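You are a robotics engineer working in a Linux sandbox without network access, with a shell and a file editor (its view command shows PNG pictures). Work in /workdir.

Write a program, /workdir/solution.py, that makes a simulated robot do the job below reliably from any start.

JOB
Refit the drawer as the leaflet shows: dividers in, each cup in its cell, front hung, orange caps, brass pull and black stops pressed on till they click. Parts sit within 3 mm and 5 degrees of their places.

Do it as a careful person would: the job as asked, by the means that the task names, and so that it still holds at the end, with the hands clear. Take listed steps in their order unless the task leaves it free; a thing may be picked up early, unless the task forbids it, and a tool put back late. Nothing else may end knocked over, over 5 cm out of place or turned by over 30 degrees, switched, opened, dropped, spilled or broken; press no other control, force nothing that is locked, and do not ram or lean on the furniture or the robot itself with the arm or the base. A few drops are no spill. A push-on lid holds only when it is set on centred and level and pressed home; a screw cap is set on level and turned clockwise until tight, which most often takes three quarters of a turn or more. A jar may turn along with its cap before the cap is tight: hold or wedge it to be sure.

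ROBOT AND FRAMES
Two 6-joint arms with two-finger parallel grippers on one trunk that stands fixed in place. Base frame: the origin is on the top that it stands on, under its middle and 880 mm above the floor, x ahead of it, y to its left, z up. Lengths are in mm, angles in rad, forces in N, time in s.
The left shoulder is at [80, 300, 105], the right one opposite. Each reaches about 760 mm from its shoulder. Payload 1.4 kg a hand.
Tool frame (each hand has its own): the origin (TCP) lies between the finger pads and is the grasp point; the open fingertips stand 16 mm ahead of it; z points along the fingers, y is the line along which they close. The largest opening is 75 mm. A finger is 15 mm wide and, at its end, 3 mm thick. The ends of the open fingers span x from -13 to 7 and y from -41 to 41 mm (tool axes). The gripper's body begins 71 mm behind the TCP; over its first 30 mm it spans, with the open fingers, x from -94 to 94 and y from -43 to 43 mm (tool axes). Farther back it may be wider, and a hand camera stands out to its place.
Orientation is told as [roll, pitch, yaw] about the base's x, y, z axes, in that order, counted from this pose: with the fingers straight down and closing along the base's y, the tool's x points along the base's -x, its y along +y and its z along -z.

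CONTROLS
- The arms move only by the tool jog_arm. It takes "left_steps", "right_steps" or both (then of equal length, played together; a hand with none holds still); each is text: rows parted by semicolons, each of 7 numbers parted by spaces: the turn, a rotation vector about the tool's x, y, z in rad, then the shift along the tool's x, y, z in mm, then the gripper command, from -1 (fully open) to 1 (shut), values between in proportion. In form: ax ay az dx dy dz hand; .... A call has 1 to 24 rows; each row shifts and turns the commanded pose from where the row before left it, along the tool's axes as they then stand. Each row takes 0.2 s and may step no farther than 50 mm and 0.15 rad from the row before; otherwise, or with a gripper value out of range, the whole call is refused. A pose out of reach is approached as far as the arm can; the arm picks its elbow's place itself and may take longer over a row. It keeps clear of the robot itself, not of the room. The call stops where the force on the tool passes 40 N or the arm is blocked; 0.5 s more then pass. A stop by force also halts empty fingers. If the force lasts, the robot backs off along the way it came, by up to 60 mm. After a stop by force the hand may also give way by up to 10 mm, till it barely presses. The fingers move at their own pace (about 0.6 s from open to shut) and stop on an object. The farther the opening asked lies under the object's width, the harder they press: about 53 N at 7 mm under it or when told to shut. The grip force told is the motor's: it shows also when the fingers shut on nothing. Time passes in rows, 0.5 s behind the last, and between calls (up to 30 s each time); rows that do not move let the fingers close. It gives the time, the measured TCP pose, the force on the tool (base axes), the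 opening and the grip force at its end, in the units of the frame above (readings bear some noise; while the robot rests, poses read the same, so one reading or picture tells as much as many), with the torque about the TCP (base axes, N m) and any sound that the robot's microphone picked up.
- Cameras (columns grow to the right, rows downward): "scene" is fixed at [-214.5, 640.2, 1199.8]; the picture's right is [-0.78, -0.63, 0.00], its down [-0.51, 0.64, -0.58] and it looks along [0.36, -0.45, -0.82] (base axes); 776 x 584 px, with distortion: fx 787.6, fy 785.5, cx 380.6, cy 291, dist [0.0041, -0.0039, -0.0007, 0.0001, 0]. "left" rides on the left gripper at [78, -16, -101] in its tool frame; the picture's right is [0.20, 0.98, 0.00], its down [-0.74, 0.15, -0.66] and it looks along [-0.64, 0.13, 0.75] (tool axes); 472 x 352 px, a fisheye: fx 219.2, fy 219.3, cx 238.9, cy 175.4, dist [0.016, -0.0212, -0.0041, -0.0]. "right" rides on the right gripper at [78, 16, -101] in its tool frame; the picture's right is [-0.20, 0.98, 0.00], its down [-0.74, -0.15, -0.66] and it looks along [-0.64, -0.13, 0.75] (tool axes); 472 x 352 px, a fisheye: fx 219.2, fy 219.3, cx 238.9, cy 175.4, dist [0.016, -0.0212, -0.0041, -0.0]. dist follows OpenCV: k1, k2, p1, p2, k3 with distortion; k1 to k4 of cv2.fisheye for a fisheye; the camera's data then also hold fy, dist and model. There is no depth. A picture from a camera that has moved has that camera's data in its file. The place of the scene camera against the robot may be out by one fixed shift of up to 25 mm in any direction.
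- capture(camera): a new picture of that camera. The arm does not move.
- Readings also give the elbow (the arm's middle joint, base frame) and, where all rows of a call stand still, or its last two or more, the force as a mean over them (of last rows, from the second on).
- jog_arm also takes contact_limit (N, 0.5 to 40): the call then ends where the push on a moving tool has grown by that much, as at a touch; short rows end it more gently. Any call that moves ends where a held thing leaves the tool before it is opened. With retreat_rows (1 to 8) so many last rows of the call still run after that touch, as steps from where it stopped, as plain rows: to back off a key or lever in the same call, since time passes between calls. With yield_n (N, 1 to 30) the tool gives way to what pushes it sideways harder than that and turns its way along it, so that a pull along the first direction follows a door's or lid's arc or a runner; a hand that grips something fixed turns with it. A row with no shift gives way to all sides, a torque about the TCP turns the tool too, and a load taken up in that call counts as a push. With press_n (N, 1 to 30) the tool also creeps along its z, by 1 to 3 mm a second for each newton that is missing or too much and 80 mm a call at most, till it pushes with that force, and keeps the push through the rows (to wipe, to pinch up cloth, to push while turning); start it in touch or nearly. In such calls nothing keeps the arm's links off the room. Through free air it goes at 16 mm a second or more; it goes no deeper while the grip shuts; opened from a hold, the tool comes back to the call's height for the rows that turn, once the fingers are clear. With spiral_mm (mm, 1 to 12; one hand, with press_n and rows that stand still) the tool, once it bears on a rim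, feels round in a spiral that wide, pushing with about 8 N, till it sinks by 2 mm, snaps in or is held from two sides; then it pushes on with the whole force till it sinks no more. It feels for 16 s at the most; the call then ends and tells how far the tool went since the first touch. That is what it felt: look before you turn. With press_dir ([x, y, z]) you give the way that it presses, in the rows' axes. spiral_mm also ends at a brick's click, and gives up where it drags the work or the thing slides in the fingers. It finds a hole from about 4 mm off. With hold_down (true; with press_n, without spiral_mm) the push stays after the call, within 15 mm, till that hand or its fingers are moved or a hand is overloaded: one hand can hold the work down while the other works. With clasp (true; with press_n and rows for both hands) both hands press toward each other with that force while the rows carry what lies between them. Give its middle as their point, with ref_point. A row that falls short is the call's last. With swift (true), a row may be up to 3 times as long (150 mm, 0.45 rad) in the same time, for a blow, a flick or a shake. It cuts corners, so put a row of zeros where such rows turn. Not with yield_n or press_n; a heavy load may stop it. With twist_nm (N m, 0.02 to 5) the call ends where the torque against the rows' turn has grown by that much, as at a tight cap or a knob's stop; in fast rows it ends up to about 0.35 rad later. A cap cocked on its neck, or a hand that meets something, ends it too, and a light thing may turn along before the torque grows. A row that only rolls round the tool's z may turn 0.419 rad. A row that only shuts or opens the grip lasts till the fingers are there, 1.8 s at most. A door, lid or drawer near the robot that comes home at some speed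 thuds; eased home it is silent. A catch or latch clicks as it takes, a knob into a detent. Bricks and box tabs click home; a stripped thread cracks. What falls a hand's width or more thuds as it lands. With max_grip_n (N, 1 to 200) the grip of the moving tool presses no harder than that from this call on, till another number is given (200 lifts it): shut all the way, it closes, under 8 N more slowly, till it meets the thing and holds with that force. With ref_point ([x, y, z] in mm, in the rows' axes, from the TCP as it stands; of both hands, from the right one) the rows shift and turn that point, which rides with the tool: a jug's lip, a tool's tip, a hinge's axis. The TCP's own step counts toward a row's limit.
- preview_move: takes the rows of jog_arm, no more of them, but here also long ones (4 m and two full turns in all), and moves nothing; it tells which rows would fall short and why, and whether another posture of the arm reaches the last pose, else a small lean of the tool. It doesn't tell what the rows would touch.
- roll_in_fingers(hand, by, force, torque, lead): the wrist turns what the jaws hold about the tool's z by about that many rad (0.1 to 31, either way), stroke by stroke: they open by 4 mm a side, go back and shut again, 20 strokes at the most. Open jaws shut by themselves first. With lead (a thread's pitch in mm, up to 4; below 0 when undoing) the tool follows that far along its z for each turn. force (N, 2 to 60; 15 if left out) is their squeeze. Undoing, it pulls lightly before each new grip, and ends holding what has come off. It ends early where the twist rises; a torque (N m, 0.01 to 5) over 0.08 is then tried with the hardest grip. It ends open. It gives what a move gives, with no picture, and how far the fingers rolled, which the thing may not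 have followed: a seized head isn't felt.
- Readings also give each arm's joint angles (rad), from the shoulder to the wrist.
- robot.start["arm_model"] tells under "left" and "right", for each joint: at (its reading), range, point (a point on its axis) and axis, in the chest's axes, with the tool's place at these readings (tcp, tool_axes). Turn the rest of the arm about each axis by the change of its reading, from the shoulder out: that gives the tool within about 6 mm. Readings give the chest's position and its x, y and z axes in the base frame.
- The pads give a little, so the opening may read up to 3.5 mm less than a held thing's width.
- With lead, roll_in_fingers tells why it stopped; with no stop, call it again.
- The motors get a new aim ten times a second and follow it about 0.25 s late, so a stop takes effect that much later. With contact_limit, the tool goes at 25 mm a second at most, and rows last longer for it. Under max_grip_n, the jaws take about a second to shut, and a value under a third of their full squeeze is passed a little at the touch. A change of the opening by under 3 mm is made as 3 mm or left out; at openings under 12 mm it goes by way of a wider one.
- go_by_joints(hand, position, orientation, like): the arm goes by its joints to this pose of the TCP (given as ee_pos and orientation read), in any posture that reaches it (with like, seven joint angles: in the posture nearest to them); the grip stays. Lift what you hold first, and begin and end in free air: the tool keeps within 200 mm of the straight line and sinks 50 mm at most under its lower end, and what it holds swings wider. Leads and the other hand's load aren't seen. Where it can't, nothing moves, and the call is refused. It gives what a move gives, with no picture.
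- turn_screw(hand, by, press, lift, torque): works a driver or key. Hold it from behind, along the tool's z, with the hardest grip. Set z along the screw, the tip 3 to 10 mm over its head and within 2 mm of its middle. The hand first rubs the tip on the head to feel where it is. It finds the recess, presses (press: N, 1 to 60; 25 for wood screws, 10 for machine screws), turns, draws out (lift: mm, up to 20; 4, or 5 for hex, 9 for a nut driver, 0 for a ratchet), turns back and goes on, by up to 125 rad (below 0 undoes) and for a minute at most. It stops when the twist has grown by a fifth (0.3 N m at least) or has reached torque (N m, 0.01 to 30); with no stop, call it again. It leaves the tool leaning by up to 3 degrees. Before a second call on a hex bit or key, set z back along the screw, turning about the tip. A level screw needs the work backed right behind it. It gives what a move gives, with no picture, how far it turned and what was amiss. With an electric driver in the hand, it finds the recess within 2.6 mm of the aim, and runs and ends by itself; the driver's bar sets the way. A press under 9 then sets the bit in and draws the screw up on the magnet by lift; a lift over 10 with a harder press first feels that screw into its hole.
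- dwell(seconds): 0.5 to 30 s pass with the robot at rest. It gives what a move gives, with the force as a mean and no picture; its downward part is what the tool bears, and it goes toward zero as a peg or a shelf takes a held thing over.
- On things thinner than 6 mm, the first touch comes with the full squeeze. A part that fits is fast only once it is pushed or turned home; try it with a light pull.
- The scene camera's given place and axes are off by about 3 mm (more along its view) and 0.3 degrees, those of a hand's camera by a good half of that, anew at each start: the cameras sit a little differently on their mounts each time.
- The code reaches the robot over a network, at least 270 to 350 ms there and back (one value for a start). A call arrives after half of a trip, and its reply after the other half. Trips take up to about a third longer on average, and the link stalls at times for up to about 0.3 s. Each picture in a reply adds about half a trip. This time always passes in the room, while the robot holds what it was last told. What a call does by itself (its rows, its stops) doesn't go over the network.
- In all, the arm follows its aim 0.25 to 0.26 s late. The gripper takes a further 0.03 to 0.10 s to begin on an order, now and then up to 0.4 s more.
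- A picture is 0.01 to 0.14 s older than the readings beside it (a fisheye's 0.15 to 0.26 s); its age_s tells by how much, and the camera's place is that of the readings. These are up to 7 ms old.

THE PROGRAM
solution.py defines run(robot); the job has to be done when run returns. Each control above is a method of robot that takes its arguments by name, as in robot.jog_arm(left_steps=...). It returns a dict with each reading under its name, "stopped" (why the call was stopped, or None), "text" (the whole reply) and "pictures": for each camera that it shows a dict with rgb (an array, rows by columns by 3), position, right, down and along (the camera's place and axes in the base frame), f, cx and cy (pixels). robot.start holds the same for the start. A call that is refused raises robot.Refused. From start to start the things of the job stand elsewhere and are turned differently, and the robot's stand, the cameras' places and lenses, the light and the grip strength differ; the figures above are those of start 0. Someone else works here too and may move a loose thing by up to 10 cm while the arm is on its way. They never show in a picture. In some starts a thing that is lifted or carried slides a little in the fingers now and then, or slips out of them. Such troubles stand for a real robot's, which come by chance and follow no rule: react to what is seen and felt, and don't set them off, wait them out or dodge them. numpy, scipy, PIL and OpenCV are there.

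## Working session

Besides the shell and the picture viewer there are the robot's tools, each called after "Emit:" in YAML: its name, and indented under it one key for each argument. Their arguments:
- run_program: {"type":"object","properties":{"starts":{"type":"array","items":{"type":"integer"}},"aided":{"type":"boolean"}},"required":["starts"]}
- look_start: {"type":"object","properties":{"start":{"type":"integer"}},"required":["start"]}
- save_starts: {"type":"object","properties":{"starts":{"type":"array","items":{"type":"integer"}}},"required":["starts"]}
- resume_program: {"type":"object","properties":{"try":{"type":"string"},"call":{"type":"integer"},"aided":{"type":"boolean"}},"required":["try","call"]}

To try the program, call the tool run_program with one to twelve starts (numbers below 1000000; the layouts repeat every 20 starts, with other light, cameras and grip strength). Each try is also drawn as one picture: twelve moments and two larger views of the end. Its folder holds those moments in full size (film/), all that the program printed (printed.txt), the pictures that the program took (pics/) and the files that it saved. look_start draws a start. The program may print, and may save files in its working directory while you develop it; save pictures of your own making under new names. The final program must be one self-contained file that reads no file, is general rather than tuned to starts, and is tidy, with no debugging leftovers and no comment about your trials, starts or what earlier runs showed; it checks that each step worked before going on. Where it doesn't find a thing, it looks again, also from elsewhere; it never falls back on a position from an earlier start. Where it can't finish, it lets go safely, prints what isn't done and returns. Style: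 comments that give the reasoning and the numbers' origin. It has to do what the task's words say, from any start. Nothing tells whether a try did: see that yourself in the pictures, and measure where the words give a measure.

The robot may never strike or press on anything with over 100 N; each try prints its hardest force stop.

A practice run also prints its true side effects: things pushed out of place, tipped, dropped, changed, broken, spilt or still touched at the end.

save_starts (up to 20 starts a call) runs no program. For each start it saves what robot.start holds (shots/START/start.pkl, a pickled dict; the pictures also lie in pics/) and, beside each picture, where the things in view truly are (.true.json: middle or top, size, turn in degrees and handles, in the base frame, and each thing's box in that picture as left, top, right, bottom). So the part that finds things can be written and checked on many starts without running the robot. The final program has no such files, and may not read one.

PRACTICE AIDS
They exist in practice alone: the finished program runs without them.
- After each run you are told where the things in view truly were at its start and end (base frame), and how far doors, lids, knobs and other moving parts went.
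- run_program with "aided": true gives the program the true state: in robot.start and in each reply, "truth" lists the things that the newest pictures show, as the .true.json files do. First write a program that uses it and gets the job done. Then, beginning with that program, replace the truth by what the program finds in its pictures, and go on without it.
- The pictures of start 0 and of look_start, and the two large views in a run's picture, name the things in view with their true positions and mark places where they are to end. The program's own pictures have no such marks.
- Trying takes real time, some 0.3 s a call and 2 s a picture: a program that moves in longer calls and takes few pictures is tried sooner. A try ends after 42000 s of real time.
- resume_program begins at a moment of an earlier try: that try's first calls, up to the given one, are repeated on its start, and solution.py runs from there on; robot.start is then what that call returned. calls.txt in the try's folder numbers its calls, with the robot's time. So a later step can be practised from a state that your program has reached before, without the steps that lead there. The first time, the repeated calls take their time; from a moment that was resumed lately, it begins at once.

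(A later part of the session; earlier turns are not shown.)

```bash
cd /workdir && cat src/a_geometry.py src/b_kit.py
```

```text
import itertools

import cv2
import numpy as np
from scipy.fft import fft2, ifft2
from scipy.ndimage import gaussian_filter1d, maximum_filter, uniform_filter1d
from scipy.spatial.transform import Rotation

inv = np.linalg.inv
norm = np.linalg.norm
RNG = np.random.default_rng(0)
SIDES = (-1, 1)


class Setback(Exception):
    """A step did not work; the caller may look again and try anew."""


# ---------------------------------------------------------------- poses
# Poses are 4 x 4 matrices, and most helpers also take stacks of them.

def frame(shift=(0, 0, 0), turn=(0, 0, 0)):
    """The pose with this shift and this rotation vector."""
    shift, turn = np.broadcast_arrays(np.asarray(shift, float), np.asarray(turn, float))
    pose = np.zeros(shift.shape[:-1] + (4, 4))
    rotation = Rotation.from_rotvec(turn.reshape(-1, 3).copy())
    pose[..., :3, :3] = rotation.as_matrix().reshape(shift.shape + (3,))
    pose[..., :3, 3] = shift
    pose[..., 3, 3] = 1
    return pose


def upright(x, y, z, yaw=0.0):
    return frame((x, y, z), (0, 0, yaw))


def yaw_of(pose):
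    return np.arctan2(pose[1, 0], pose[0, 0])


def raised(pose, height):
    return frame((0, 0, height)) @ pose


def turn_of(matrix):
    return Rotation.from_matrix(matrix.reshape(-1, 3, 3)).as_rotvec().reshape(matrix.shape[:-1])


def gap(a, b):
    """Shift and turn, in the outer frame's axes, that take pose a to pose b."""
    turn = turn_of(b[..., :3, :3] @ np.swapaxes(a[..., :3, :3], -1, -2))
    return np.concatenate([b[..., :3, 3] - a[..., :3, 3], turn], -1)


def motion(step, centre):
    """The rigid motion that turns by step[3:] about centre and shifts by step[:3]."""
    return frame(centre + step[:3], step[3:]) @ frame(-centre)


def straight(a, b):
    """Poses on the straight way from a to b, at most 8 mm apart; a itself is left out."""
    step = gap(a, b)
    shares = np.linspace(0, 1, int(norm(step[:3]) / 8) + 2)[1:, None]
    return frame(a[:3, 3] + shares * step[:3], shares * step[3:]) @ frame(-a[:3, 3]) @ a


def unit(vectors):
    return vectors / norm(vectors, axis=-1, keepdims=True)


def carry(pose, points):
    return points @ np.swapaxes(pose[..., :3, :3], -1, -2) + pose[..., None, :3, 3]


DOWN = frame(turn=(0, np.pi, 0))        # the tool with its fingers straight down


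def hand_pose(point, yaw, tilt):
    """Fingers down, leaning about their closing line so that they point away from the camera."""
    return (frame(point, np.multiply.outer(yaw, (0, 0, 1)))
            @ frame(turn=np.multiply.outer(tilt, (0, -1, 0))) @ DOWN)


# ---------------------------------------------------------------- things

class Thing:
    """A rigid body: edges to match in pictures, and blocks that hide and obstruct."""

    def __init__(self, name):
        self.name = name
        self.pose = np.eye(4)
        self.lines = np.zeros((0, 2, 3))    # short straight pieces of its edges
        self.posts = []                     # round uprights (ends, radius): their outline depends on the eye
        self.blocks = np.zeros((0, 6, 4))   # convex solids, six planes each
        self.corners = np.zeros((0, 8, 3))
        self.skin = np.zeros((0, 3))        # points along the blocks' edges

    def line(self, *points):
        """Edges through the points, in pieces short enough to look straight in a fisheye."""
            ends = np.linspace(a, b, max(1, round(norm(np.subtract(a, b)) / 12)) + 1)
            self.lines = np.concatenate([self.lines, np.stack([ends[:-1], ends[1:]], 1)])

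    def ring(self, x, y, z, radius):
        angles = np.linspace(0, 2 * np.pi, 19 if radius > 5 else 7)
        reach = radius / np.cos(angles[1] / 2)      # so that each piece touches the circle
        self.line(*[(x + reach * np.cos(a), y + reach * np.sin(a), z) for a in angles])

    def block(self, xs, ys, zs, end_xs=None, end_ys=None, spacing=12):
        """A box; with end_xs or end_ys it tapers to these ranges at its second z."""
        ranges = (xs, ys), (end_xs or xs, end_ys or ys)
        corners = np.array([(ranges[k][0][i], ranges[k][1][j], zs[k])
                            for i, j, k in np.ndindex(2, 2, 2)], float).reshape(2, 2, 2, 3)
        middle = corners.mean((0, 1, 2))
        planes, skin = [], [self.skin]
        for axis in range(3):
            faces = np.moveaxis(corners, axis, 0).reshape(2, 4, 3)
            for face in faces:
                normal = np.cross(face[3] - face[0], face[2] - face[1])
                normal *= np.sign(normal @ (face[0] - middle)) / norm(normal)
                planes.append([*normal, -normal @ face[0]])
            skin += [np.linspace(a, b, int(norm(a - b) / spacing) + 2) for a, b in zip(*faces)]
        self.blocks = np.concatenate([self.blocks, [planes]])
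        self.corners = np.concatenate([self.corners, corners.reshape(1, 8, 3)])
        skin = np.concatenate(skin)
        self.skin = skin[np.unique(np.round(skin / 2), axis=0, return_index=True)[1]]

    def box(self, xs, ys, zs):
        """A block with all its edges."""
        self.block(xs, ys, zs)
        for z in zs:
            self.line(*[(xs[i], ys[j], z) for i, j in ((0, 0), (0, 1), (1, 1), (1, 0), (0, 0))])
        for x, y in itertools.product(xs, ys):
            self.line((x, y, zs[0]), (x, y, zs[1]))

    def post(self, x, y, zs, radius):
        self.posts.append((np.array([(x, y, z) for z in zs]), radius))
        half = 0.7 * radius                         # a square inside the circle
        self.block((x - half, x + half), (y - half, y + half), zs)

    def edges(self, eye):
        """Its edge pieces in the kit's frame, with the posts' outlines as seen from eye."""
        eye = carry(inv(self.pose), eye[None])[0]
        pieces = [self.lines]
        for ends, radius in self.posts:
            x, y, _ = eye - ends.mean(0)
            spread = np.arccos(radius / max(np.hypot(x, y), radius))
            pieces += [[ends + (radius * np.cos(a), radius * np.sin(a), 0)]
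                       for a in np.arctan2(y, x) + np.array([-spread, spread])]
        return carry(self.pose, np.concatenate(pieces))

    def solids(self):
        return self.blocks @ inv(self.pose)


def solids_of(things):
    return np.concatenate([thing.solids() for thing in things])


def room(points, solids):
    """For each point its distance from the nearest solid, a little short at corners."""
    planes = np.swapaxes(solids, 0, 1).astype(np.float32)
    flat, nearest = points.reshape(-1, 3).astype(np.float32), []
    for some in np.array_split(flat, len(flat) // 1000 + 1):     # in batches, to spare memory
        outside = some @ planes[0, :, :3].T + planes[0, :, 3]
        for plane in planes[1:]:
            np.maximum(outside, some @ plane[:, :3].T + plane[:, 3], out=outside)
        nearest.append(outside.min(1))
    return np.concatenate(nearest).reshape(points.shape[:-1])


def hidden(points, eye, solids):
    """Which points lie behind a solid. These shrink a little, so as not to hide their own edges."""
    enter = np.zeros((len(points), len(solids)), np.float32)
    leave = np.ones_like(enter)
    for plane in np.swapaxes(solids, 0, 1):
        here = (points @ plane[:, :3].T + plane[:, 3] + 0.15).astype(np.float32)
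        fall = here - (plane[:, :3] @ eye + plane[:, 3] + 0.15).astype(np.float32)
        cut = here / np.where(np.abs(fall) < 1e-6, 1e-6, fall)
        enter = np.where(fall > -1e-6, np.maximum(enter, cut), enter)
        leave = np.where(fall > -1e-6, leave, np.minimum(leave, cut))
    return (enter < leave).any(1)


# ---------------------------------------------------------------- the kit
# Sizes are the kit's own, in mm. The kit's frame has its origin on the table under the
# drawer's middle, x toward the drawer's back and z up.

BOARD, FLOOR, RIM = 16.0, 30.0, 85.8        # heights: work board, drawer floor, wall tops
LONG_GROOVES, SHORT_GROOVES = (34, -34), (-90, -30, 30, 90)
FRONT_STUDS = [(-87, -126), (-87, 126)]
BACK_STUDS = [(107.2, -120), (107.2, 120)]
FRONT_STUD_TOP, BACK_STUD_TOP = 99.0, 95.0

# The parts' colours in the hand cameras, as logarithms: red over green, blue over green, brightness.
COLOURS = dict(red=(1.07, -0.13, 4.0), blue=(-0.46, 0.54, 4.0), yellow=(0.3, -1.1, 4.3),
               white=(0.05, -0.08, 4.9), orange=(0.47, -0.58, 4.9), black=(0.08, -0.04, 4.1),
               brass=(0.24, -0.64, 4.8), sage=(-0.03, -0.12, 5.2), walnut=(0.33, -0.27, 4.4),
               birch=(0.27, -0.38, 5.0))
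COLOUR_SCATTER = np.array([0.08, 0.1, 0.35])


def spans(half, cuts, width):
    """What is left of -half..half between cuts of this width."""
    ends = [-half] + [c + s * width / 2 for c in sorted(cuts) for s in SIDES] + [half]
    return list(zip(ends[::2], ends[1::2]))


def make_drawer():
    """200 x 300 inside; 8 mm walls lined with 4 mm plates, whose 6.6 mm gaps are the grooves."""
    drawer = Thing("drawer")
    outline = [(112, 162), (112, -162), (-112, -162), (-112, 162), (112, 162)]
    for z in (24, RIM):
        drawer.line(*[(x, y, z) for x, y in outline])
    drawer.block((-112, 112), (-162, 162), (BOARD, FLOOR))
    for x, y in outline[1:]:
        drawer.line((x, y, 24), (x, y, RIM))
    for s in SIDES:
        drawer.block((104 * s, 112 * s), (-162, 162), (FLOOR, RIM))
        drawer.block((-112, 112), (154 * s, 162 * s), (FLOOR, RIM))
        for a, b in spans(150, SHORT_GROOVES, 6.6):
            drawer.block((100 * s, 104 * s), (a, b), (FLOOR, RIM - 2))
            drawer.line((100 * s, a, RIM - 5), (100 * s, a, FLOOR), (100 * s, b, FLOOR),
                        (100 * s, b, RIM - 5))
            drawer.line((100 * s, a + 3, RIM), (100 * s, b - 3, RIM))
        for a, b in spans(100, LONG_GROOVES, 6.6):
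            drawer.block((a, b), (150 * s, 154 * s), (FLOOR, RIM - 2))
            drawer.line((a, 150 * s, RIM - 5), (a, 150 * s, FLOOR), (b, 150 * s, FLOOR),
                        (b, 150 * s, RIM - 5))
            drawer.line((a + 3, 150 * s, RIM), (b - 3, 150 * s, RIM))
        # The corner blocks that carry the front's studs.
        drawer.block((-100, -75), (114 * s, 150 * s), (FLOOR, RIM))
        drawer.line((-75, 114 * s, FLOOR), (-75, 114 * s, RIM))
        for z in (FLOOR, RIM):
            drawer.line((-100, 114 * s, z), (-75, 114 * s, z), (-75, 150 * s, z))
    for x, y in FRONT_STUDS:
        drawer.post(x, y, (RIM, FRONT_STUD_TOP - 2), 2.9)
    for x, y in BACK_STUDS:
        drawer.post(x, y, (RIM, BACK_STUD_TOP - 2), 2.9)
    return drawer


def make_board():
    """The work board with the blocks that hold the drawer and the leaflet's plinth."""
    board = Thing("board")
    board.block((-147, 210), (-430, 430), (0, BOARD))
    board.line((-147, -430, BOARD), (-147, 430, BOARD))
    board.block((-1000, 1000), (-1000, 1000), (-50, 0))
    board.block((124, 300), (-199.3, 199.3), (BOARD, 60))
    for s in SIDES:
        board.line((124, 199.3 * s, 60), (124, 199.3 * s, BOARD), (200, 199.3 * s, BOARD))
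        board.box((-87, -37), (162 * s, 174.3 * s), (BOARD, 40.5))
        board.box((43, 93), (162 * s, 174.3 * s), (BOARD, 40.5))
        board.block((-122, -112), (85 * s, 135 * s), (BOARD, 25))
    return board


# The leaflet's plan "from above": where it shows the drawer's middle (y, z), and its scale.
PLAN_MIDDLE, PLAN_SCALE = np.array([-101, 51.4]), 0.259
CELLS = np.array(list(itertools.product((-68.5, 0, 68.5), (-120, -60, 0, 60, 120))))


def make_leaflet():
    """It leans back by 30 degrees; its frame has z up the sheet and x into it."""
    leaflet = Thing("leaflet")
    leaflet.block((0, 10), (-210.8, 210.8), (0, 300))
    leaflet.line((0, -210.8, 280), (0, -210.8, 0), (0, 210.8, 0), (0, 210.8, 280))
    leaflet.pose = frame((127.2, 0, 64.5), (0, np.pi / 6, 0))
    return leaflet


def make_hand(opening):
    """A gripper in its tool frame. Its wedge fingers flare on the side away from the camera;
    the hollow of that flare counts as filled."""
    hand = Thing("hand")
    for s in SIDES:
        def across(thickness):
            return s * opening / 2, s * (opening / 2 + thickness)
        hand.block((-5, 5), across(3), (16, 0), (-23, 7), across(6), spacing=6)
        hand.block((-23, 7), across(6), (0, -59), (-94, 10), across(23), spacing=8)
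        hand.block((-94, 10), across(23), (-59, -72), (-94, 11), across(27), spacing=20)
    hand.block((-94, 12), (-34, 34), (-64, -72), spacing=60)        # the fingers' carriages
    hand.block((-94, 3), (-46, 46), (-72, -100), spacing=30)
    hand.block((-76, -12), (-32, 32), (-100, -260), spacing=60)
    return hand


class Grip:
    """A tool pose in a part's frame, and the part's width between the pads.

    The open hand may come down shy of that pose, along its closing line; the fingers then
    slide the part over as they shut.
    """

    def __init__(self, pose, width, cost=0.0, shy=0.0):
        self.pose, self.width, self.cost = pose, width, cost + abs(shy) / 10
        self.taking = pose @ frame((0, shy, 0))
        self.wide = min(width + 2 * max(10, abs(shy) + 6), 75)      # the opening to take it
        self.narrow = min(width + 9, 75)                            # and to let go of it


class Part(Thing):
    """A thing to fit. Its frame has z up and its origin in the middle of its underside."""

    def __init__(self, name, size, colour):
        super().__init__(name)
        self.size, self.colour = np.array(size, float), COLOURS[colour]
        # Errors of place are judged at its marks, and its colour at its patches.
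        self.marks = np.array([(i, j, 0) for i in SIDES for j in SIDES]) * self.size / 2
        self.foot = np.sign(self.marks) * (3 + self.size / 12)      # it stands if there is ground under these
        self.patches = np.vstack([self.marks * share for share in (0, 0.25, 0.5)]) + (0, 0, size[2])
        self.turns = (0, np.pi)         # turns about z that leave it looking the same
        self.least_fit = 0.3            # the share of its edges that must be found to believe in it
        self.squeeze = 200              # N; 200 is the full grip
        self.give = 4.5                 # mm that the opening may read under its width
        self.weight = 0.3               # N
        self.drag = 1.5                 # N that it may take to slide it down into its place
        self.stands = (0,)              # how far above the board it may be stored
        self.holders = Thing("holders")     # what it is stored in, which stays behind
        self.movable = False            # it stands free, so that someone may shift it
        self.small = max(size) < 25     # in the hand, the fingers hide it from the other hand's camera
        self.pokes = []                 # for a push fit: tool poses whose shut fingertips press it home
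        self.grips = []
        self.lift = size[2] + 22        # so far up it is clear of its neighbours
        self.gate = RIM - FLOOR         # how far above its place it may first catch on something
        self.sway = (7, 7)              # mm along its x and y by which it is stirred where it catches
        self.entry = None               # poses against its place: it arrives, is measured, goes in
        self.found = False              # its pose is known well enough to keep clear of it
        self.known = False              # its pose is measured and it has not been touched since
        self.goes = 0                   # how often it was tried in vain in the present grip
        self.evidence = 0               # how many more of its edges were last found than by chance
        self.snapped = False            # it was heard to snap home
        self.placed = False

    def alike(self, poses):
        """For each pose in turn, all the poses that look the same."""
        return (poses[..., None, :, :] @ frame(turn=np.outer(self.turns, (0, 0, 1)))).reshape(-1, 4, 4)

    def add_grips(self, height, ahead, widths, tilts, shies=(0,)):
        """Grips from above. The point of the pads that is so far ahead of the tool's origin
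        comes to this height; widths maps the hand's yaw to the part's width that way.
        A hand that leans backward costs more, since its flare then comes low."""
        for (yaw, width), tilt, shy in itertools.product(widths.items(), tilts, shies):
            pose = hand_pose((0, 0, height), yaw, tilt) @ frame((0, 0, -ahead))
            self.grips.append(Grip(pose, width, max(tilt, -4 * tilt), shy))

    def add_pokes(self, x):
        """The fingers end in an arc of about 8 mm radius, whose middle comes over this x.

        A leaning hand cocks the part on its stud, where it may jam; so leaning costs much.
        """
        self.pokes = [Grip(hand_pose((x, 0, self.size[2] + 8), yaw, tilt) @ frame((0.5, 0, -8)), 0, 30 * tilt)
                      for yaw in np.arange(12) * np.pi / 6 for tilt in (0, 0.1, 0.2, 0.3, 0.4)]

    def set_entry(self, *waypoints):
        """Waypoints are a shift along its x, a height over the gate, and a dip of its x end."""
        self.entry = np.array([frame((x, 0, self.gate + z), (0, dip, 0)) for x, z, dip in waypoints])


def make_divider(name, length, notches, notch_z):
    """6 x 36 mm strips with 6.6 mm notches that reach half way, from notch_z."""
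    part = Part(name, (length, 6, 36), "walnut")
    part.block((-length / 2, length / 2), (-3, 3), (18, 36 - notch_z))
    for y in (-3, 3):
        part.line((-length / 2, y, notch_z), (-length / 2, y, 36 - notch_z),
                  (length / 2, y, 36 - notch_z), (length / 2, y, notch_z))
    for a, b in spans(length / 2, notches, 6.6):
        part.block((a, b), (-3, 3), (18, notch_z))
        part.line(*[(x, y, notch_z) for x, y in ((a, -3), (b, -3), (b, 3), (a, 3), (a, -3))])
    for x, y in itertools.product(notches, (-3, 3)):
        part.line((x - 3.3, y, notch_z), (x - 3.3, y, 18), (x + 3.3, y, 18), (x + 3.3, y, notch_z))
    for s in SIDES:
        part.line((s * length / 2, -3, 36 - notch_z), (s * length / 2, 3, 36 - notch_z))
    part.patches[:, 2] -= 6
    part.least_fit = 0.24       # its lower edges are faint in the rack's shade
    part.add_grips(27, 0, {0: 6, np.pi: 6}, (0.18, 0.26, 0.35, 0.44, 0.53, 0.62))
    # Level, it has only 1 mm to spare at either end. So one end goes in first, aimed at the
    # middle of its 4 mm deep groove, and is pushed to that groove's bottom to clear the other.
    dip = 12 / length
    # The arm's friction swallows some 4 mm of that push.
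    part.set_entry((-1.5, 32, dip), (-1.5, 12, dip), (-1.5, 0, dip), (5.5, 0, dip), (5.5, -5, 0), (1, -8, 0))
    return part


# Loose parts may be shifted close to the drawer or the leaflet, where only a leaning hand has room.
LEANS = (-0.6, -0.3, 0, 0.15, 0.3, 0.45, 0.6, 0.85)


def make_cup(colour):
    """Thin-walled, with rounded corners; it narrows by 2.8 mm a side toward its foot."""
    part = Part(colour + " cup", (60, 52, 52), colour)
    for x, y in ((30, 22), (26, 26)):
        part.block((2.8 - x, x - 2.8), (2.8 - y, y - 2.8), (0, 51), (-x, x), (-y, y))
    for x, y, z in ((30.3, 26.3, 52), (27.8, 23.8, 52), (27.3, 23.3, 0)):
        for s in SIDES:
            part.line((4 - x, s * y, z), (x - 4, s * y, z))
            part.line((s * x, 4 - y, z), (s * x, y - 4, z))
    for i, j in itertools.product(SIDES, SIDES):
        ends = np.linspace((23.4 * i, 19.4 * j, 2), (26.2 * i, 22.2 * j, 50), 4)
        part.posts += [(ends[k:k + 2], 4) for k in range(3)]
    part.squeeze, part.movable, part.drag = 14, True, 0
    # The fingertips stay above the dividers, whose tops are 16 mm under a seated cup's rim.
    part.add_grips(47, 10, {0: 52, np.pi: 52, np.pi / 2: 60, -np.pi / 2: 60}, LEANS)
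    # Where the open hand has no room round it, one of its 2.5 mm walls is pinched, which slope by 3 degrees.
    for grip, s in itertools.product(list(part.grips), SIDES):
        wall = frame(s * (grip.width / 2 - 1.3) * grip.pose[:3, 1] + (0, 0, 47), s * 0.054 * np.cross((0, 0, 1), grip.pose[:3, 1]))
        part.grips.append(Grip(wall @ raised(grip.pose, -47), 2.5, grip.cost + 2.5))
    part.set_entry((0, 26, 0), (0, 6, 0), (0, -8, 0))
    return part


def make_plug(name, colour, diameter, height, stud):
    """A cap or a stop: round, with a hole from below and a dome of about 2 mm on top."""
    part = Part(name, (diameter, diameter, height), colour)
    part.post(0, 0, (0.7, height - 2.2), diameter / 2)
    for z in (0.7, height - 2.2):
        part.ring(0, 0, z, diameter / 2 - 0.2)
    part.marks = np.array([(0, 0, 0), (0, 0, height)])
    part.turns = np.arange(12) * np.pi / 6
    part.weight, part.movable, part.give = 0.05, True, 8        # rubber squashes in the grip
    part.add_pokes(0)
    # The fingertips stay 4 mm above its underside, so that they don't land before it is home.
    part.add_grips(9.5, 11, {yaw: diameter for yaw in part.turns}, LEANS)
    part.gate = stud
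    part.set_entry((0, 32, 0), (0, 5, 0), (0, -6, 0))
    return part


BRACKET_UNDERSIDE, BRACKET_TOP = 56.8, 59.6     # above the front's lower edge


def make_front():
    """The front panel, with two brackets toward x and two pins for the pull."""
    part = Part("front", (18, 360, 85), "sage")
    part.box((-9, 9), (-180, 180), (0, 85))
    for s in SIDES:
        part.box((9, 44), (115 * s, 137 * s), (BRACKET_UNDERSIDE, BRACKET_TOP))
        part.box((9, 11.5), (115 * s, 137 * s), (BRACKET_TOP, 77))
        part.ring(34, 126 * s, BRACKET_TOP, 3.4)
        part.post(0, 22 * s, (85, 91), 2)
        part.holders.block((-15, 15), (86 * s, 104 * s), (0, 26))
    part.turns, part.weight = (0,), 3.0
    # The fingertips stay above the drawer's front wall, which ends 28 mm under the hung front's top.
    part.add_grips(78, 0, {np.pi / 2: 18, -np.pi / 2: 18}, (0, 0.15, 0.3, 0.45))
    # It comes from ahead of the drawer and is laid against its wall, which squares it to the studs.
    part.lift, part.gate, part.sway = 45, FRONT_STUD_TOP - RIM, (0, 10)
    part.set_entry((-22, 18, 0), (-4, 6, 0), (2, 5, 0), (2, -7, 0))
    return part


PULL_HOLES, PULL_SEAT = 6.8, 10.0       # where its holes are in x, and its seat above its lips' ends


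def make_pull():
    """A channel with 2.5 mm lips. Its thick half, with two holes, lies on the front's top edge."""
    part = Part("brass pull", (40.4, 72, 15.6), "brass")
    part.block((-20.2, 20.2), (-36, 36), (13, 15.6))
    part.block((-2.5, 20.2), (-36, 36), (PULL_SEAT, 15.6))
    profile = [(-20.2, 15.6), (-20.2, 0), (-17.7, 0), (-17.7, 13), (-2.5, 13), (-2.5, PULL_SEAT),
               (17.7, PULL_SEAT), (17.7, 0), (20.2, 0), (20.2, 15.6), (-20.2, 15.6)]
    for s in SIDES:
        part.block((17.7 * s, 20.2 * s), (-36, 36), (0, 13))
        part.line(*[(x, 36 * s, z) for x, z in profile])
        part.ring(PULL_HOLES, 22 * s, 15.6, 2.6)
        for z in (0, 15.6):
            part.line((20.2 * s, -36, z), (20.2 * s, 36, z))
    part.holders.block((-2, 16), (-30, 30), (-6, PULL_SEAT))
    part.turns, part.weight, part.stands = (0,), 1.0, (6, 0)
    part.add_pokes(PULL_HOLES)
    part.add_grips(8, 9, {np.pi / 2: 40.4, -np.pi / 2: 40.4}, (-0.3, -0.15, 0, 0.15, 0.3),
                   shies=(0, -5, 5, -10, 10))
    part.gate = 7                       # the pins stand 7 mm over the hung front
    part.set_entry((0, 25, 0), (0, 8, 0), (0, -5, 0))
    return part
```

```bash
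cd /workdir && cat src/d_arm.py; 
```

```text
# ---------------------------------------------------------------- arms

JOINTS = [0, 1, 3, 4, 5, 6]     # the readings' third angle is always zero
ROW_TIME = 0.2

# Per joint, from the shoulder out.
STIFFNESS = np.array([85, 85, 85, 10, 10, 10]) * 1e3        # N mm per rad of command error
FRICTION = np.array([6, 17, 15, 12, 11, 10]) * 1e-3         # rad of command error before it moves
PLAY = np.array([2.9, 0.8, 0.5, 1.7, 1.7, 2.3]) * 1e-3      # rad that the link trails the motor
DELAY = np.array([0.08, 0.08, 0.08, 0.2, 0.2, 0.2])         # s that it trails a moving command
RUN_UP = np.array([14, 0, 0, 0, -24, 24]) * 1e-3            # rad, for joints that a descent leaves still

# What the pictures teach about an arm, and how far each figure may be out at first: the base's
# shift and turn against the kit, the joints' zeros, their sag per 100 mm of the hand's lever,
# the camera's seat, and an error of each joint that holds only near the present posture.
BASE, ZERO, SAG, SEAT, NEAR = (slice(i, i + 6) for i in range(0, 30, 6))
DOUBT = np.array([30, 30, 8, 0.02, 0.02, 0.08] + [0.01, 0.02, 0.02, 0.045, 0.045, 0.045]
                 + [1e-4, 0.004, 0.004, 0.015, 0.015, 0.005] + [1.5, 1.5, 2, 0.003, 0.003, 0.003]
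                 + [0.0015, 0.0015, 0.0015, 0.0025, 0.0025, 0.0025])
VIEW_NOISE = spread_of([0.15] * 3, [0.001] * 3)     # what the edge model itself is out by


class Arm:
    """One arm. Its angles are the motors' readings, less the play."""

    def __init__(self, robot, side):
        self.robot, self.side, self.sign = robot, side, 1 if side == "left" else -1
        start, model = robot.start, robot.start["arm_model"][side]
        chest = np.array(start["chest position"])
        self.rest = np.array(model["at"])[JOINTS]
        self.limits = np.array(model["range"])[JOINTS].T
        self.points = np.array(model["point"])[JOINTS] + chest
        self.axes = unit(np.array(model["axis"])[JOINTS])
        self.screws = np.zeros((6, 4, 4))
        self.screws[:, :3, :3] = np.cross(np.eye(3), self.axes[:, None])
        self.screws[:, :3, 3] = np.cross(self.points, self.axes)
        self.rest_tool = frame(model["tcp"] + chest, turn_of(np.array(model["tool_axes"]).T))
        self.lens = Lens(start["pictures"][side])
        self.mount = inv(self.told_pose(start)) @ camera_pose(start["pictures"][side])
        self.state, self.spread = np.zeros(30), np.diag(DOUBT ** 2)
        self.state[0] = -300        # first guess: the drawer is amid the space that both hands reach
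        self.motors, self.play = np.array(start[side + "_joint angles"])[JOINTS], np.zeros(6)
        # Per joint, how far the command must lead: a part for either way, and one that changes
        # sign with the way. Their spread is in units of one move's scatter.
        self.leads = np.stack([np.zeros(6), FRICTION + PLAY], 1)
        self.lead_spread = np.tile(np.diag([2.0, 0.7]), (6, 1, 1))
        self.tie, self.ties, self.settled = self.mount, 0, False
        self.popped = False                 # a push fit was heard to come loose
        self.work = self.load = None        # the part that it last touched, and the one that it holds
        self.in_hand = self.grip = self.hand_opening = None
        self.forearm = Thing("forearm")
        self.forearm.block((-40, 300), (-45, 45), (-45, 70), spacing=60)
        self.pedestal = Thing("pedestal")
        self.pedestal.block((-50, 50), (-50, 50), (0, 150), spacing=60)
        x, y, _ = -self.points[0]           # the robot's mast, between the two pedestals
        self.pedestal.block((x - 60, x + 50), (y - 50, y + 50), (0, 600), spacing=60)
        self.read(start)
        self.command, self.synced, self.asked_opening = self.motors, False, self.opening
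        self.seen_at = self.home = self.angles

    # -- kinematics

    def chain(self, angles):
        """The model's tool pose and Jacobian in the robot's frame, and the joints' places."""
        change = (angles - self.rest)[..., None, None]
        steps = (np.eye(4) + np.sin(change) * self.screws
                 + (1 - np.cos(change)) * (self.screws @ self.screws))
        links = [steps[..., 0, :, :]]
        for joint in range(1, 6):
            links.append(links[-1] @ steps[..., joint, :, :])
        tool, links = links[-1] @ self.rest_tool, np.stack(links, -3)
        axes = (links[..., :3, :3] @ self.axes[..., None])[..., 0]
        places = carry(links, self.points[:, None])[..., 0, :]
        slopes = np.concatenate([np.cross(axes, tool[..., None, :3, 3] - places), axes], -1)
        return tool, np.swapaxes(slopes, -1, -2), places

    def model(self, angles):
        return self.chain(angles)[0]

    def tool(self, angles=None, state=None):
        """Where the tool truly is, in the kit's frame, by what the pictures have taught."""
        angles = self.angles if angles is None else angles
        state = self.state if state is None else state
        levers = (self.chain(angles)[1][..., 2, :] - self.chain(self.rest)[1][2]) / 100
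        true = angles + state[..., ZERO] + state[..., SAG] * levers + state[..., NEAR]
        return self.base(state) @ self.model(true)

    @staticmethod
    def base(state):
        return frame(turn=state[..., 3:6]) @ frame(state[..., :3])

    def seat(self, state=None):
        seat = (self.state if state is None else state)[..., SEAT]
        return self.mount @ frame(seat[..., :3], seat[..., 3:])

    def camera(self, state=None):
        return self.tool(state=state) @ self.seat(state)

    def slopes(self, angles):
        """The Jacobian in the kit's axes."""
        return np.kron(np.eye(2), self.base(self.state)[:3, :3]) @ self.chain(angles + self.state[ZERO])[1]

    def solve(self, pose, guess=None):
        """Angles that put the tool at pose; not a number where there are none."""
        if guess is None:
            # Turn the resting posture toward the pose, and its last joint to the pose's yaw.
            local = inv(self.base(self.state)) @ pose
            offset = carry(local, np.array([[-44.0, 0, -180]]))[..., 0, :] - self.points[0]
            bearing = np.arctan2(offset[..., 1], offset[..., 0])
            yaw = np.arctan2(-local[..., 0, 1], local[..., 1, 1])
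            guess = np.broadcast_to(self.rest, bearing.shape + (6,)).copy()
            guess[..., 0] = bearing * self.axes[0, 2]
            guess[..., 5] = (yaw - bearing + np.pi) % (2 * np.pi) - np.pi
        angles = np.broadcast_to(guess, pose.shape[:-2] + (6,)).copy()
        for _ in range(16):
            error = gap(self.tool(angles), pose)[..., None]
            step = np.linalg.solve(self.slopes(angles) + 1e-9 * np.eye(6), error)[..., 0]
            size = np.abs(step).max(-1, keepdims=True)
            angles += step * np.minimum(1, 0.4 / (size + 1e-12))
            if size.max() < 2e-5:
                break
        return np.where(size < 1e-3, angles, np.nan)

    def margin(self, angles):
        """How far the nearest joint is from its limit; -1 where there are no angles."""
        free = np.minimum(angles - self.limits[0], self.limits[1] - angles).min(-1)
        return np.nan_to_num(free, nan=-1.0)

    def elbow_room(self, angles):
        """Roughly, the mm that hand, camera and load have to spare from the own base and upper arm."""
        tool, _, places = self.chain(angles)
        points, radii = np.array([(0, 0, -100), self.mount[:3, 3]]), [115, 70]
        if self.load:
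            ends = carry(self.in_hand, self.load.skin[::10])
            points, radii = np.vstack([points, ends]), radii + [60] * len(ends)
        points, spare = carry(tool, points), []
        for low, high in ((places[..., 0, :] * (1, 1, 0), places[..., 1, :]),
                          (places[..., 1, :], places[..., 2, :])):
            bone, offset = (high - low)[..., None, :], points - low[..., None, :]
            share = ((offset * bone).sum(-1) / (bone ** 2).sum(-1)).clip(0, 1)
            spare.append((norm(offset - share[..., None] * bone, axis=-1) - radii).min(-1))
        return np.minimum(*spare)

    # -- learning from pictures

    def camera_slopes(self):
        return gap(self.camera(), self.camera(self.state + 1e-5 * np.eye(30))).T / 1e-5

    def camera_spread(self):
        """Let the near errors fade with the way gone, and tell how unsure the camera's pose is."""
        keep = np.ones(30)
        keep[NEAR] = np.exp(-norm(self.angles - self.seen_at) / 0.6 - 0.03)
        self.state, self.seen_at = self.state * keep, self.angles
        self.spread = self.spread * np.outer(keep, keep) + np.diag(DOUBT ** 2 * (1 - keep ** 2))
        slopes = self.camera_slopes()
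        return slopes @ self.spread @ slopes.T + VIEW_NOISE

    def learn(self, camera, information):
        """A Kalman step, given the camera's likeliest pose after a picture."""
        before = self.state
        for _ in range(3):
            slopes = self.camera_slopes()
            spread = slopes @ self.spread @ slopes.T + VIEW_NOISE
            gain = self.spread @ slopes.T @ inv(spread)
            self.state = before + gain @ (gap(self.camera(), camera) + slopes @ (self.state - before))
        self.spread = self.spread - gain @ (spread - inv(inv(spread) + information)) @ gain.T
        self.update_bodies()

    def learn_seat(self):
        """The pads hold a part in their middle. Where it seems to be off, the camera's seat is."""
        slopes = np.zeros(30)
        slopes[SEAT][:3] = self.mount[1, :3]
        pull = self.spread @ slopes
        gain = pull / (slopes @ pull + 0.6 ** 2)        # one picture tells it to about 0.6 mm
        self.state = self.state - gain * (self.in_hand @ self.grip.pose)[1, 3]
        self.spread = self.spread - np.outer(gain, pull)
        self.in_hand = inv(self.tool()) @ self.load.pose
        self.update_bodies()

    # -- readings

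    def told_pose(self, reply):
        turn = Rotation.from_euler("xyz", reply[self.side + "_orientation"]).as_rotvec()
        return frame(reply[self.side + "_ee_pos"], turn) @ DOWN

    def read(self, reply):
        self.opening, self.force = reply[self.side + "_opening"], reply[self.side + "_contact_force"]
        heard = reply.get("heard") or ""
        self.popped |= "pop" in heard
        if self.work and ("snap" in heard or "click" in heard):
            self.work.snapped = True
        self.read_pose(self.told_pose(reply), np.array(reply[self.side + "_joint angles"])[JOINTS])

    def read_pose(self, told, motors):
        """Take the motors' angles from the told pose, which is steadier than their own readings."""
        for _ in range(3):
            tool, slopes, _ = self.chain(motors)
            motors = motors + np.linalg.solve(slopes, gap(tool, told))
        self.play = np.clip(self.play + motors - self.motors, -PLAY, PLAY)
        self.motors, self.angles = motors, motors - self.play
        self.update_bodies()

    def update_bodies(self):
        opening = round(self.opening)
        if opening != self.hand_opening:
            self.hand_opening, self.hand = opening, self.shape(opening)
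            self.mask = self.lens.mask(make_hand(opening), self.mount)
        self.hand.pose = self.tool()
        elbow, wrist = carry(self.base(self.state), self.chain(self.angles)[2][2:4])
        x, y, z = wrist - elbow
        self.forearm.pose = upright(*elbow, np.arctan2(y, x)) @ frame(turn=(0, -np.arctan2(z, np.hypot(x, y)), 0))
        self.pedestal.pose = self.base(self.state) @ frame(self.points[0] * (1, 1, 0))
        if self.load:
            self.load.pose = self.hand.pose @ self.in_hand

    def bodies(self):
        return [self.hand, self.forearm, self.pedestal]

    def skin(self):
        """Points on the hand and its load, in the tool's frame."""
        return np.vstack([self.hand.skin, carry(self.in_hand, self.load.skin)]) if self.load else self.hand.skin

    def shape(self, opening):
        """The gripper with its camera, a 20 mm cube on a stick."""
        hand = make_hand(opening)
        x, y, z = self.mount[:3, 3]
        hand.block((x - 13, x + 15), (y - 13, y + 13), (z + 9, z - 19), spacing=30)
        return hand

    def snap(self):
        """A picture. Its camera's place is the newest reading, by way of their mean tie at rest."""
        picture = self.robot.capture(camera=self.side)["pictures"][self.side]
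        camera = camera_pose(picture)
        if self.settled:
            self.ties += 1
            step = gap(self.tie, inv(self.model(self.motors)) @ camera) / self.ties
            self.tie = motion(step, self.tie[:3, 3]) @ self.tie
        self.read_pose(camera @ inv(self.tie), self.motors)
        self.settled = False
        return picture["rgb"]

    # -- moving

    def rows(self, commands):
        poses = self.model(np.vstack([self.command, commands]))
        steps = inv(poses[:-1]) @ poses[1:]
        grip = np.full((len(steps), 1), np.clip(1 - self.asked_opening / 37.5, -1, 1))
        table = np.hstack([turn_of(steps[:, :3, :3]), steps[:, :3, 3], grip])
        return {self.side + "_steps": "; ".join(" ".join("%.5f" % v for v in row) for row in table)}

    def can_follow(self, path, other=None, other_path=()):
        """Ask the robot, which knows best where it would meet itself. The other arm moves after."""
        path = path[::-1][::len(path) // 20 + 1][::-1]      # it takes 24 rows at most
        rows = self.rows(np.vstack([path] + [path[-1]] * len(other_path)))
        if len(other_path):
            rows.update(other.rows(np.vstack([other.command] * len(path) + [other_path])))
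        try:
            return "fall short" not in self.robot.preview_move(**rows)["text"]
        except self.robot.Refused:
            return False

    def send(self, commands, **options):
        """Command these motor angles, one set a row."""
        ends = np.vstack([self.command, np.clip(commands, *(self.limits + [[0.002], [-0.002]]))])
        steps = gap(self.model(ends[:-1]), self.model(ends[1:]))
        rows = np.maximum(norm(steps[:, :3], axis=1) / 46, norm(steps[:, 3:], axis=1) / 0.14)
        commands = np.vstack([np.linspace(a, b, int(n) + 2)[1:]         # a row's limits: 50, 0.15
                              for a, b, n in zip(ends, ends[1:], rows)])
        for first in range(0, len(commands), 24):
            chunk = commands[first:first + 24]
            try:
                reply = self.robot.jog_arm(**self.rows(chunk), **options)
            except self.robot.Refused as refusal:
                raise Setback("a move was refused: %s" % refusal)
            self.command, self.settled = chunk[-1], False
            self.read(reply)
            if reply["stopped"] or "short" in reply["text"]:
                self.command, self.synced = self.motors, False
                raise Setback("the %s arm stopped: %s" % (self.side, reply["stopped"] or "no reach"))

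    def sync(self):
        """In free air: set the command outright, since rows only tell changes of it."""
        pose = self.model(self.motors)
        turn = Rotation.from_matrix((pose @ DOWN)[:3, :3]).as_euler("xyz")
        try:
            reply = self.robot.go_by_joints(hand=self.side, position=pose[:3, 3].tolist(),
                                            orientation=turn.tolist(),
                                            like=np.insert(self.motors, 2, 0).tolist())
        except self.robot.Refused:
            return
        self.command, self.synced = self.motors, True
        self.read(reply)

    def bearing(self, angles, force):
        """The command's lead that makes the soft joints push with force (N, kit's axes)."""
        return (np.swapaxes(self.slopes(angles)[..., :3, :], -1, -2) @ force[..., None])[..., 0] / STIFFNESS

    def follow(self, path, speed, settle=3, push=0.0, free=True):
        """Move along a path of angles, commanding ahead of friction and weight.

        speed (mm/s) and push (N, downward) hold for the whole path or for each of its points.
        The error left by a move through free air teaches how far ahead to command next time.
        """
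        path = np.vstack([self.angles, path])
        # The way of the farthest point of the hand or of a divider, about 200 mm out.
        steps = gap(self.model(path[:-1]), self.model(path[1:]))
        ways = np.maximum(norm(steps[:, :3], axis=1), np.abs(np.diff(path, axis=0)).max(1) * 250)
        times = np.r_[0, np.cumsum(ways / speed + 1e-6)]
        # An even pace with soft ends; these last longer for a fast move.
        even = np.ones(int(np.ceil(times[-1] / ROW_TIME)))
        eased = np.r_[0, np.cumsum(np.convolve(even, np.ones(2 + 2 * (np.min(speed) > 50))))]
        eased *= times[-1] / eased[-1]
        aims = np.stack([np.interp(eased, times, column) for column in path.T], 1)
        pushes = np.interp(eased, times[1:], np.broadcast_to(push, len(ways))) - self.weight()
        pace = np.vstack([aims[2:] - aims[:-2], np.zeros(6)]) / (2 * ROW_TIME)
        senses, sense, anchor, turned = [], np.zeros(6), aims[0].copy(), aims[0].copy()
        for aim in np.vstack([aims[2:], aims[-1]]):
            moving = (np.abs(aim - anchor) > 2e-3) | ((aim - anchor) * sense > 0)
            turned = np.where(moving & (np.sign(aim - anchor) != sense), anchor, turned)
            sense, anchor = np.where(moving, np.sign(aim - anchor), sense), np.where(moving, aim, anchor)
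            senses.append(sense)
        commands = (aims[1:] + self.leads[:, 0] + np.array(senses) * self.leads[:, 1] + DELAY * pace
                    + self.bearing(aims[1:], pushes[1:, None] * (0, 0, -1)))
        self.send(np.vstack([commands] + [commands[-1]] * settle))
        # The readings miss a turn back within the call, which takes up the play anew.
        sense = np.where(np.abs(aims[-1] - turned) > 8e-3, sense, 0)
        self.play = np.where(sense != 0, sense * PLAY, self.play)
        self.read_pose(self.model(self.motors), self.motors)
        self.lead_spread[:, 0, 0] += (norm(path[-1] - path[0]) / 0.8) ** 2 + 0.06
        self.settled = settle >= 3
        # Lag and friction leave the hand about 10 mm off at most.
        if free and norm(gap(self.model(aims[-1]), self.model(self.angles))[:3]) > 20:
            self.relax()
            self.synced = False
            raise Setback("the %s arm is held up" % self.side)
        if free and self.settled:
            basis = np.stack([np.abs(sense), sense], 1)
            pull = (self.lead_spread @ basis[..., None])[..., 0]
            gain = pull / ((pull * basis).sum(1, keepdims=True) + 1)
            self.leads += gain * np.clip(aims[-1] - self.angles, -0.025, 0.025)[:, None]
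            self.lead_spread -= gain[:, :, None] * pull[:, None]

    def holds(self, part):
        """Whether the fingers stand as far apart as with this part between them."""
        return max(self.grip.width - part.give, 1) < self.opening < self.grip.width + 2

    def weight(self):
        return self.load.weight if self.load else 0.0

    def reach(self, poses):
        """The angles, near the present ones, for these tool poses."""
        path = self.solve(np.array(poses), self.angles)
        if self.margin(path).min() < 0:
            raise Setback("the %s arm cannot reach" % self.side)
        return path

    def slide(self, pose, speed, **options):
        """Go straight to a tool pose."""
        self.follow(self.reach(straight(self.tool(), pose)), speed, **options)

    def approach(self, poses, speed=9, free=True):
        """Come down on the first tool pose, and go on through the others at speed.

        Small corrections are lost in the friction. So each joint takes a run-up, always from
        the same side, and trails its command as it did the time before.
        """
        onward = [pose for a, b in zip(poses, poses[1:]) for pose in straight(a, b)]
        path = self.reach([raised(poses[0], 8), poses[0]] + onward)
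        path[0] += RUN_UP
        self.follow(path, np.r_[30, 16, [speed] * len(onward)], free=free)

    def lift(self, height):
        """Go straight up by height, slowly at first; where the arm ends, stop short of it."""
        heights = np.linspace(0, height, int(height / 8) + 2)[1:]
        path = self.solve(np.array([raised(self.tool(), h) for h in heights]), self.angles)
        usable = np.logical_and.accumulate(self.margin(path) > 0)
        if usable.any():
            self.follow(path[usable], np.where(heights < 22, 25, 70)[usable])

    def relax(self):
        """Put each command in the middle of its joint's friction, so that nothing presses."""
        slack = self.angles + self.leads[:, 0] + self.bearing(self.angles, np.array([0, 0, self.weight()]))
        count = int(np.abs(slack - self.command).max() / 0.04) + 1
        self.send(np.linspace(self.command, slack, count + 1)[1:])

    def set_opening(self, opening, **options):
        self.asked_opening = opening
        self.send(np.array([self.command] * 3), **options)
```

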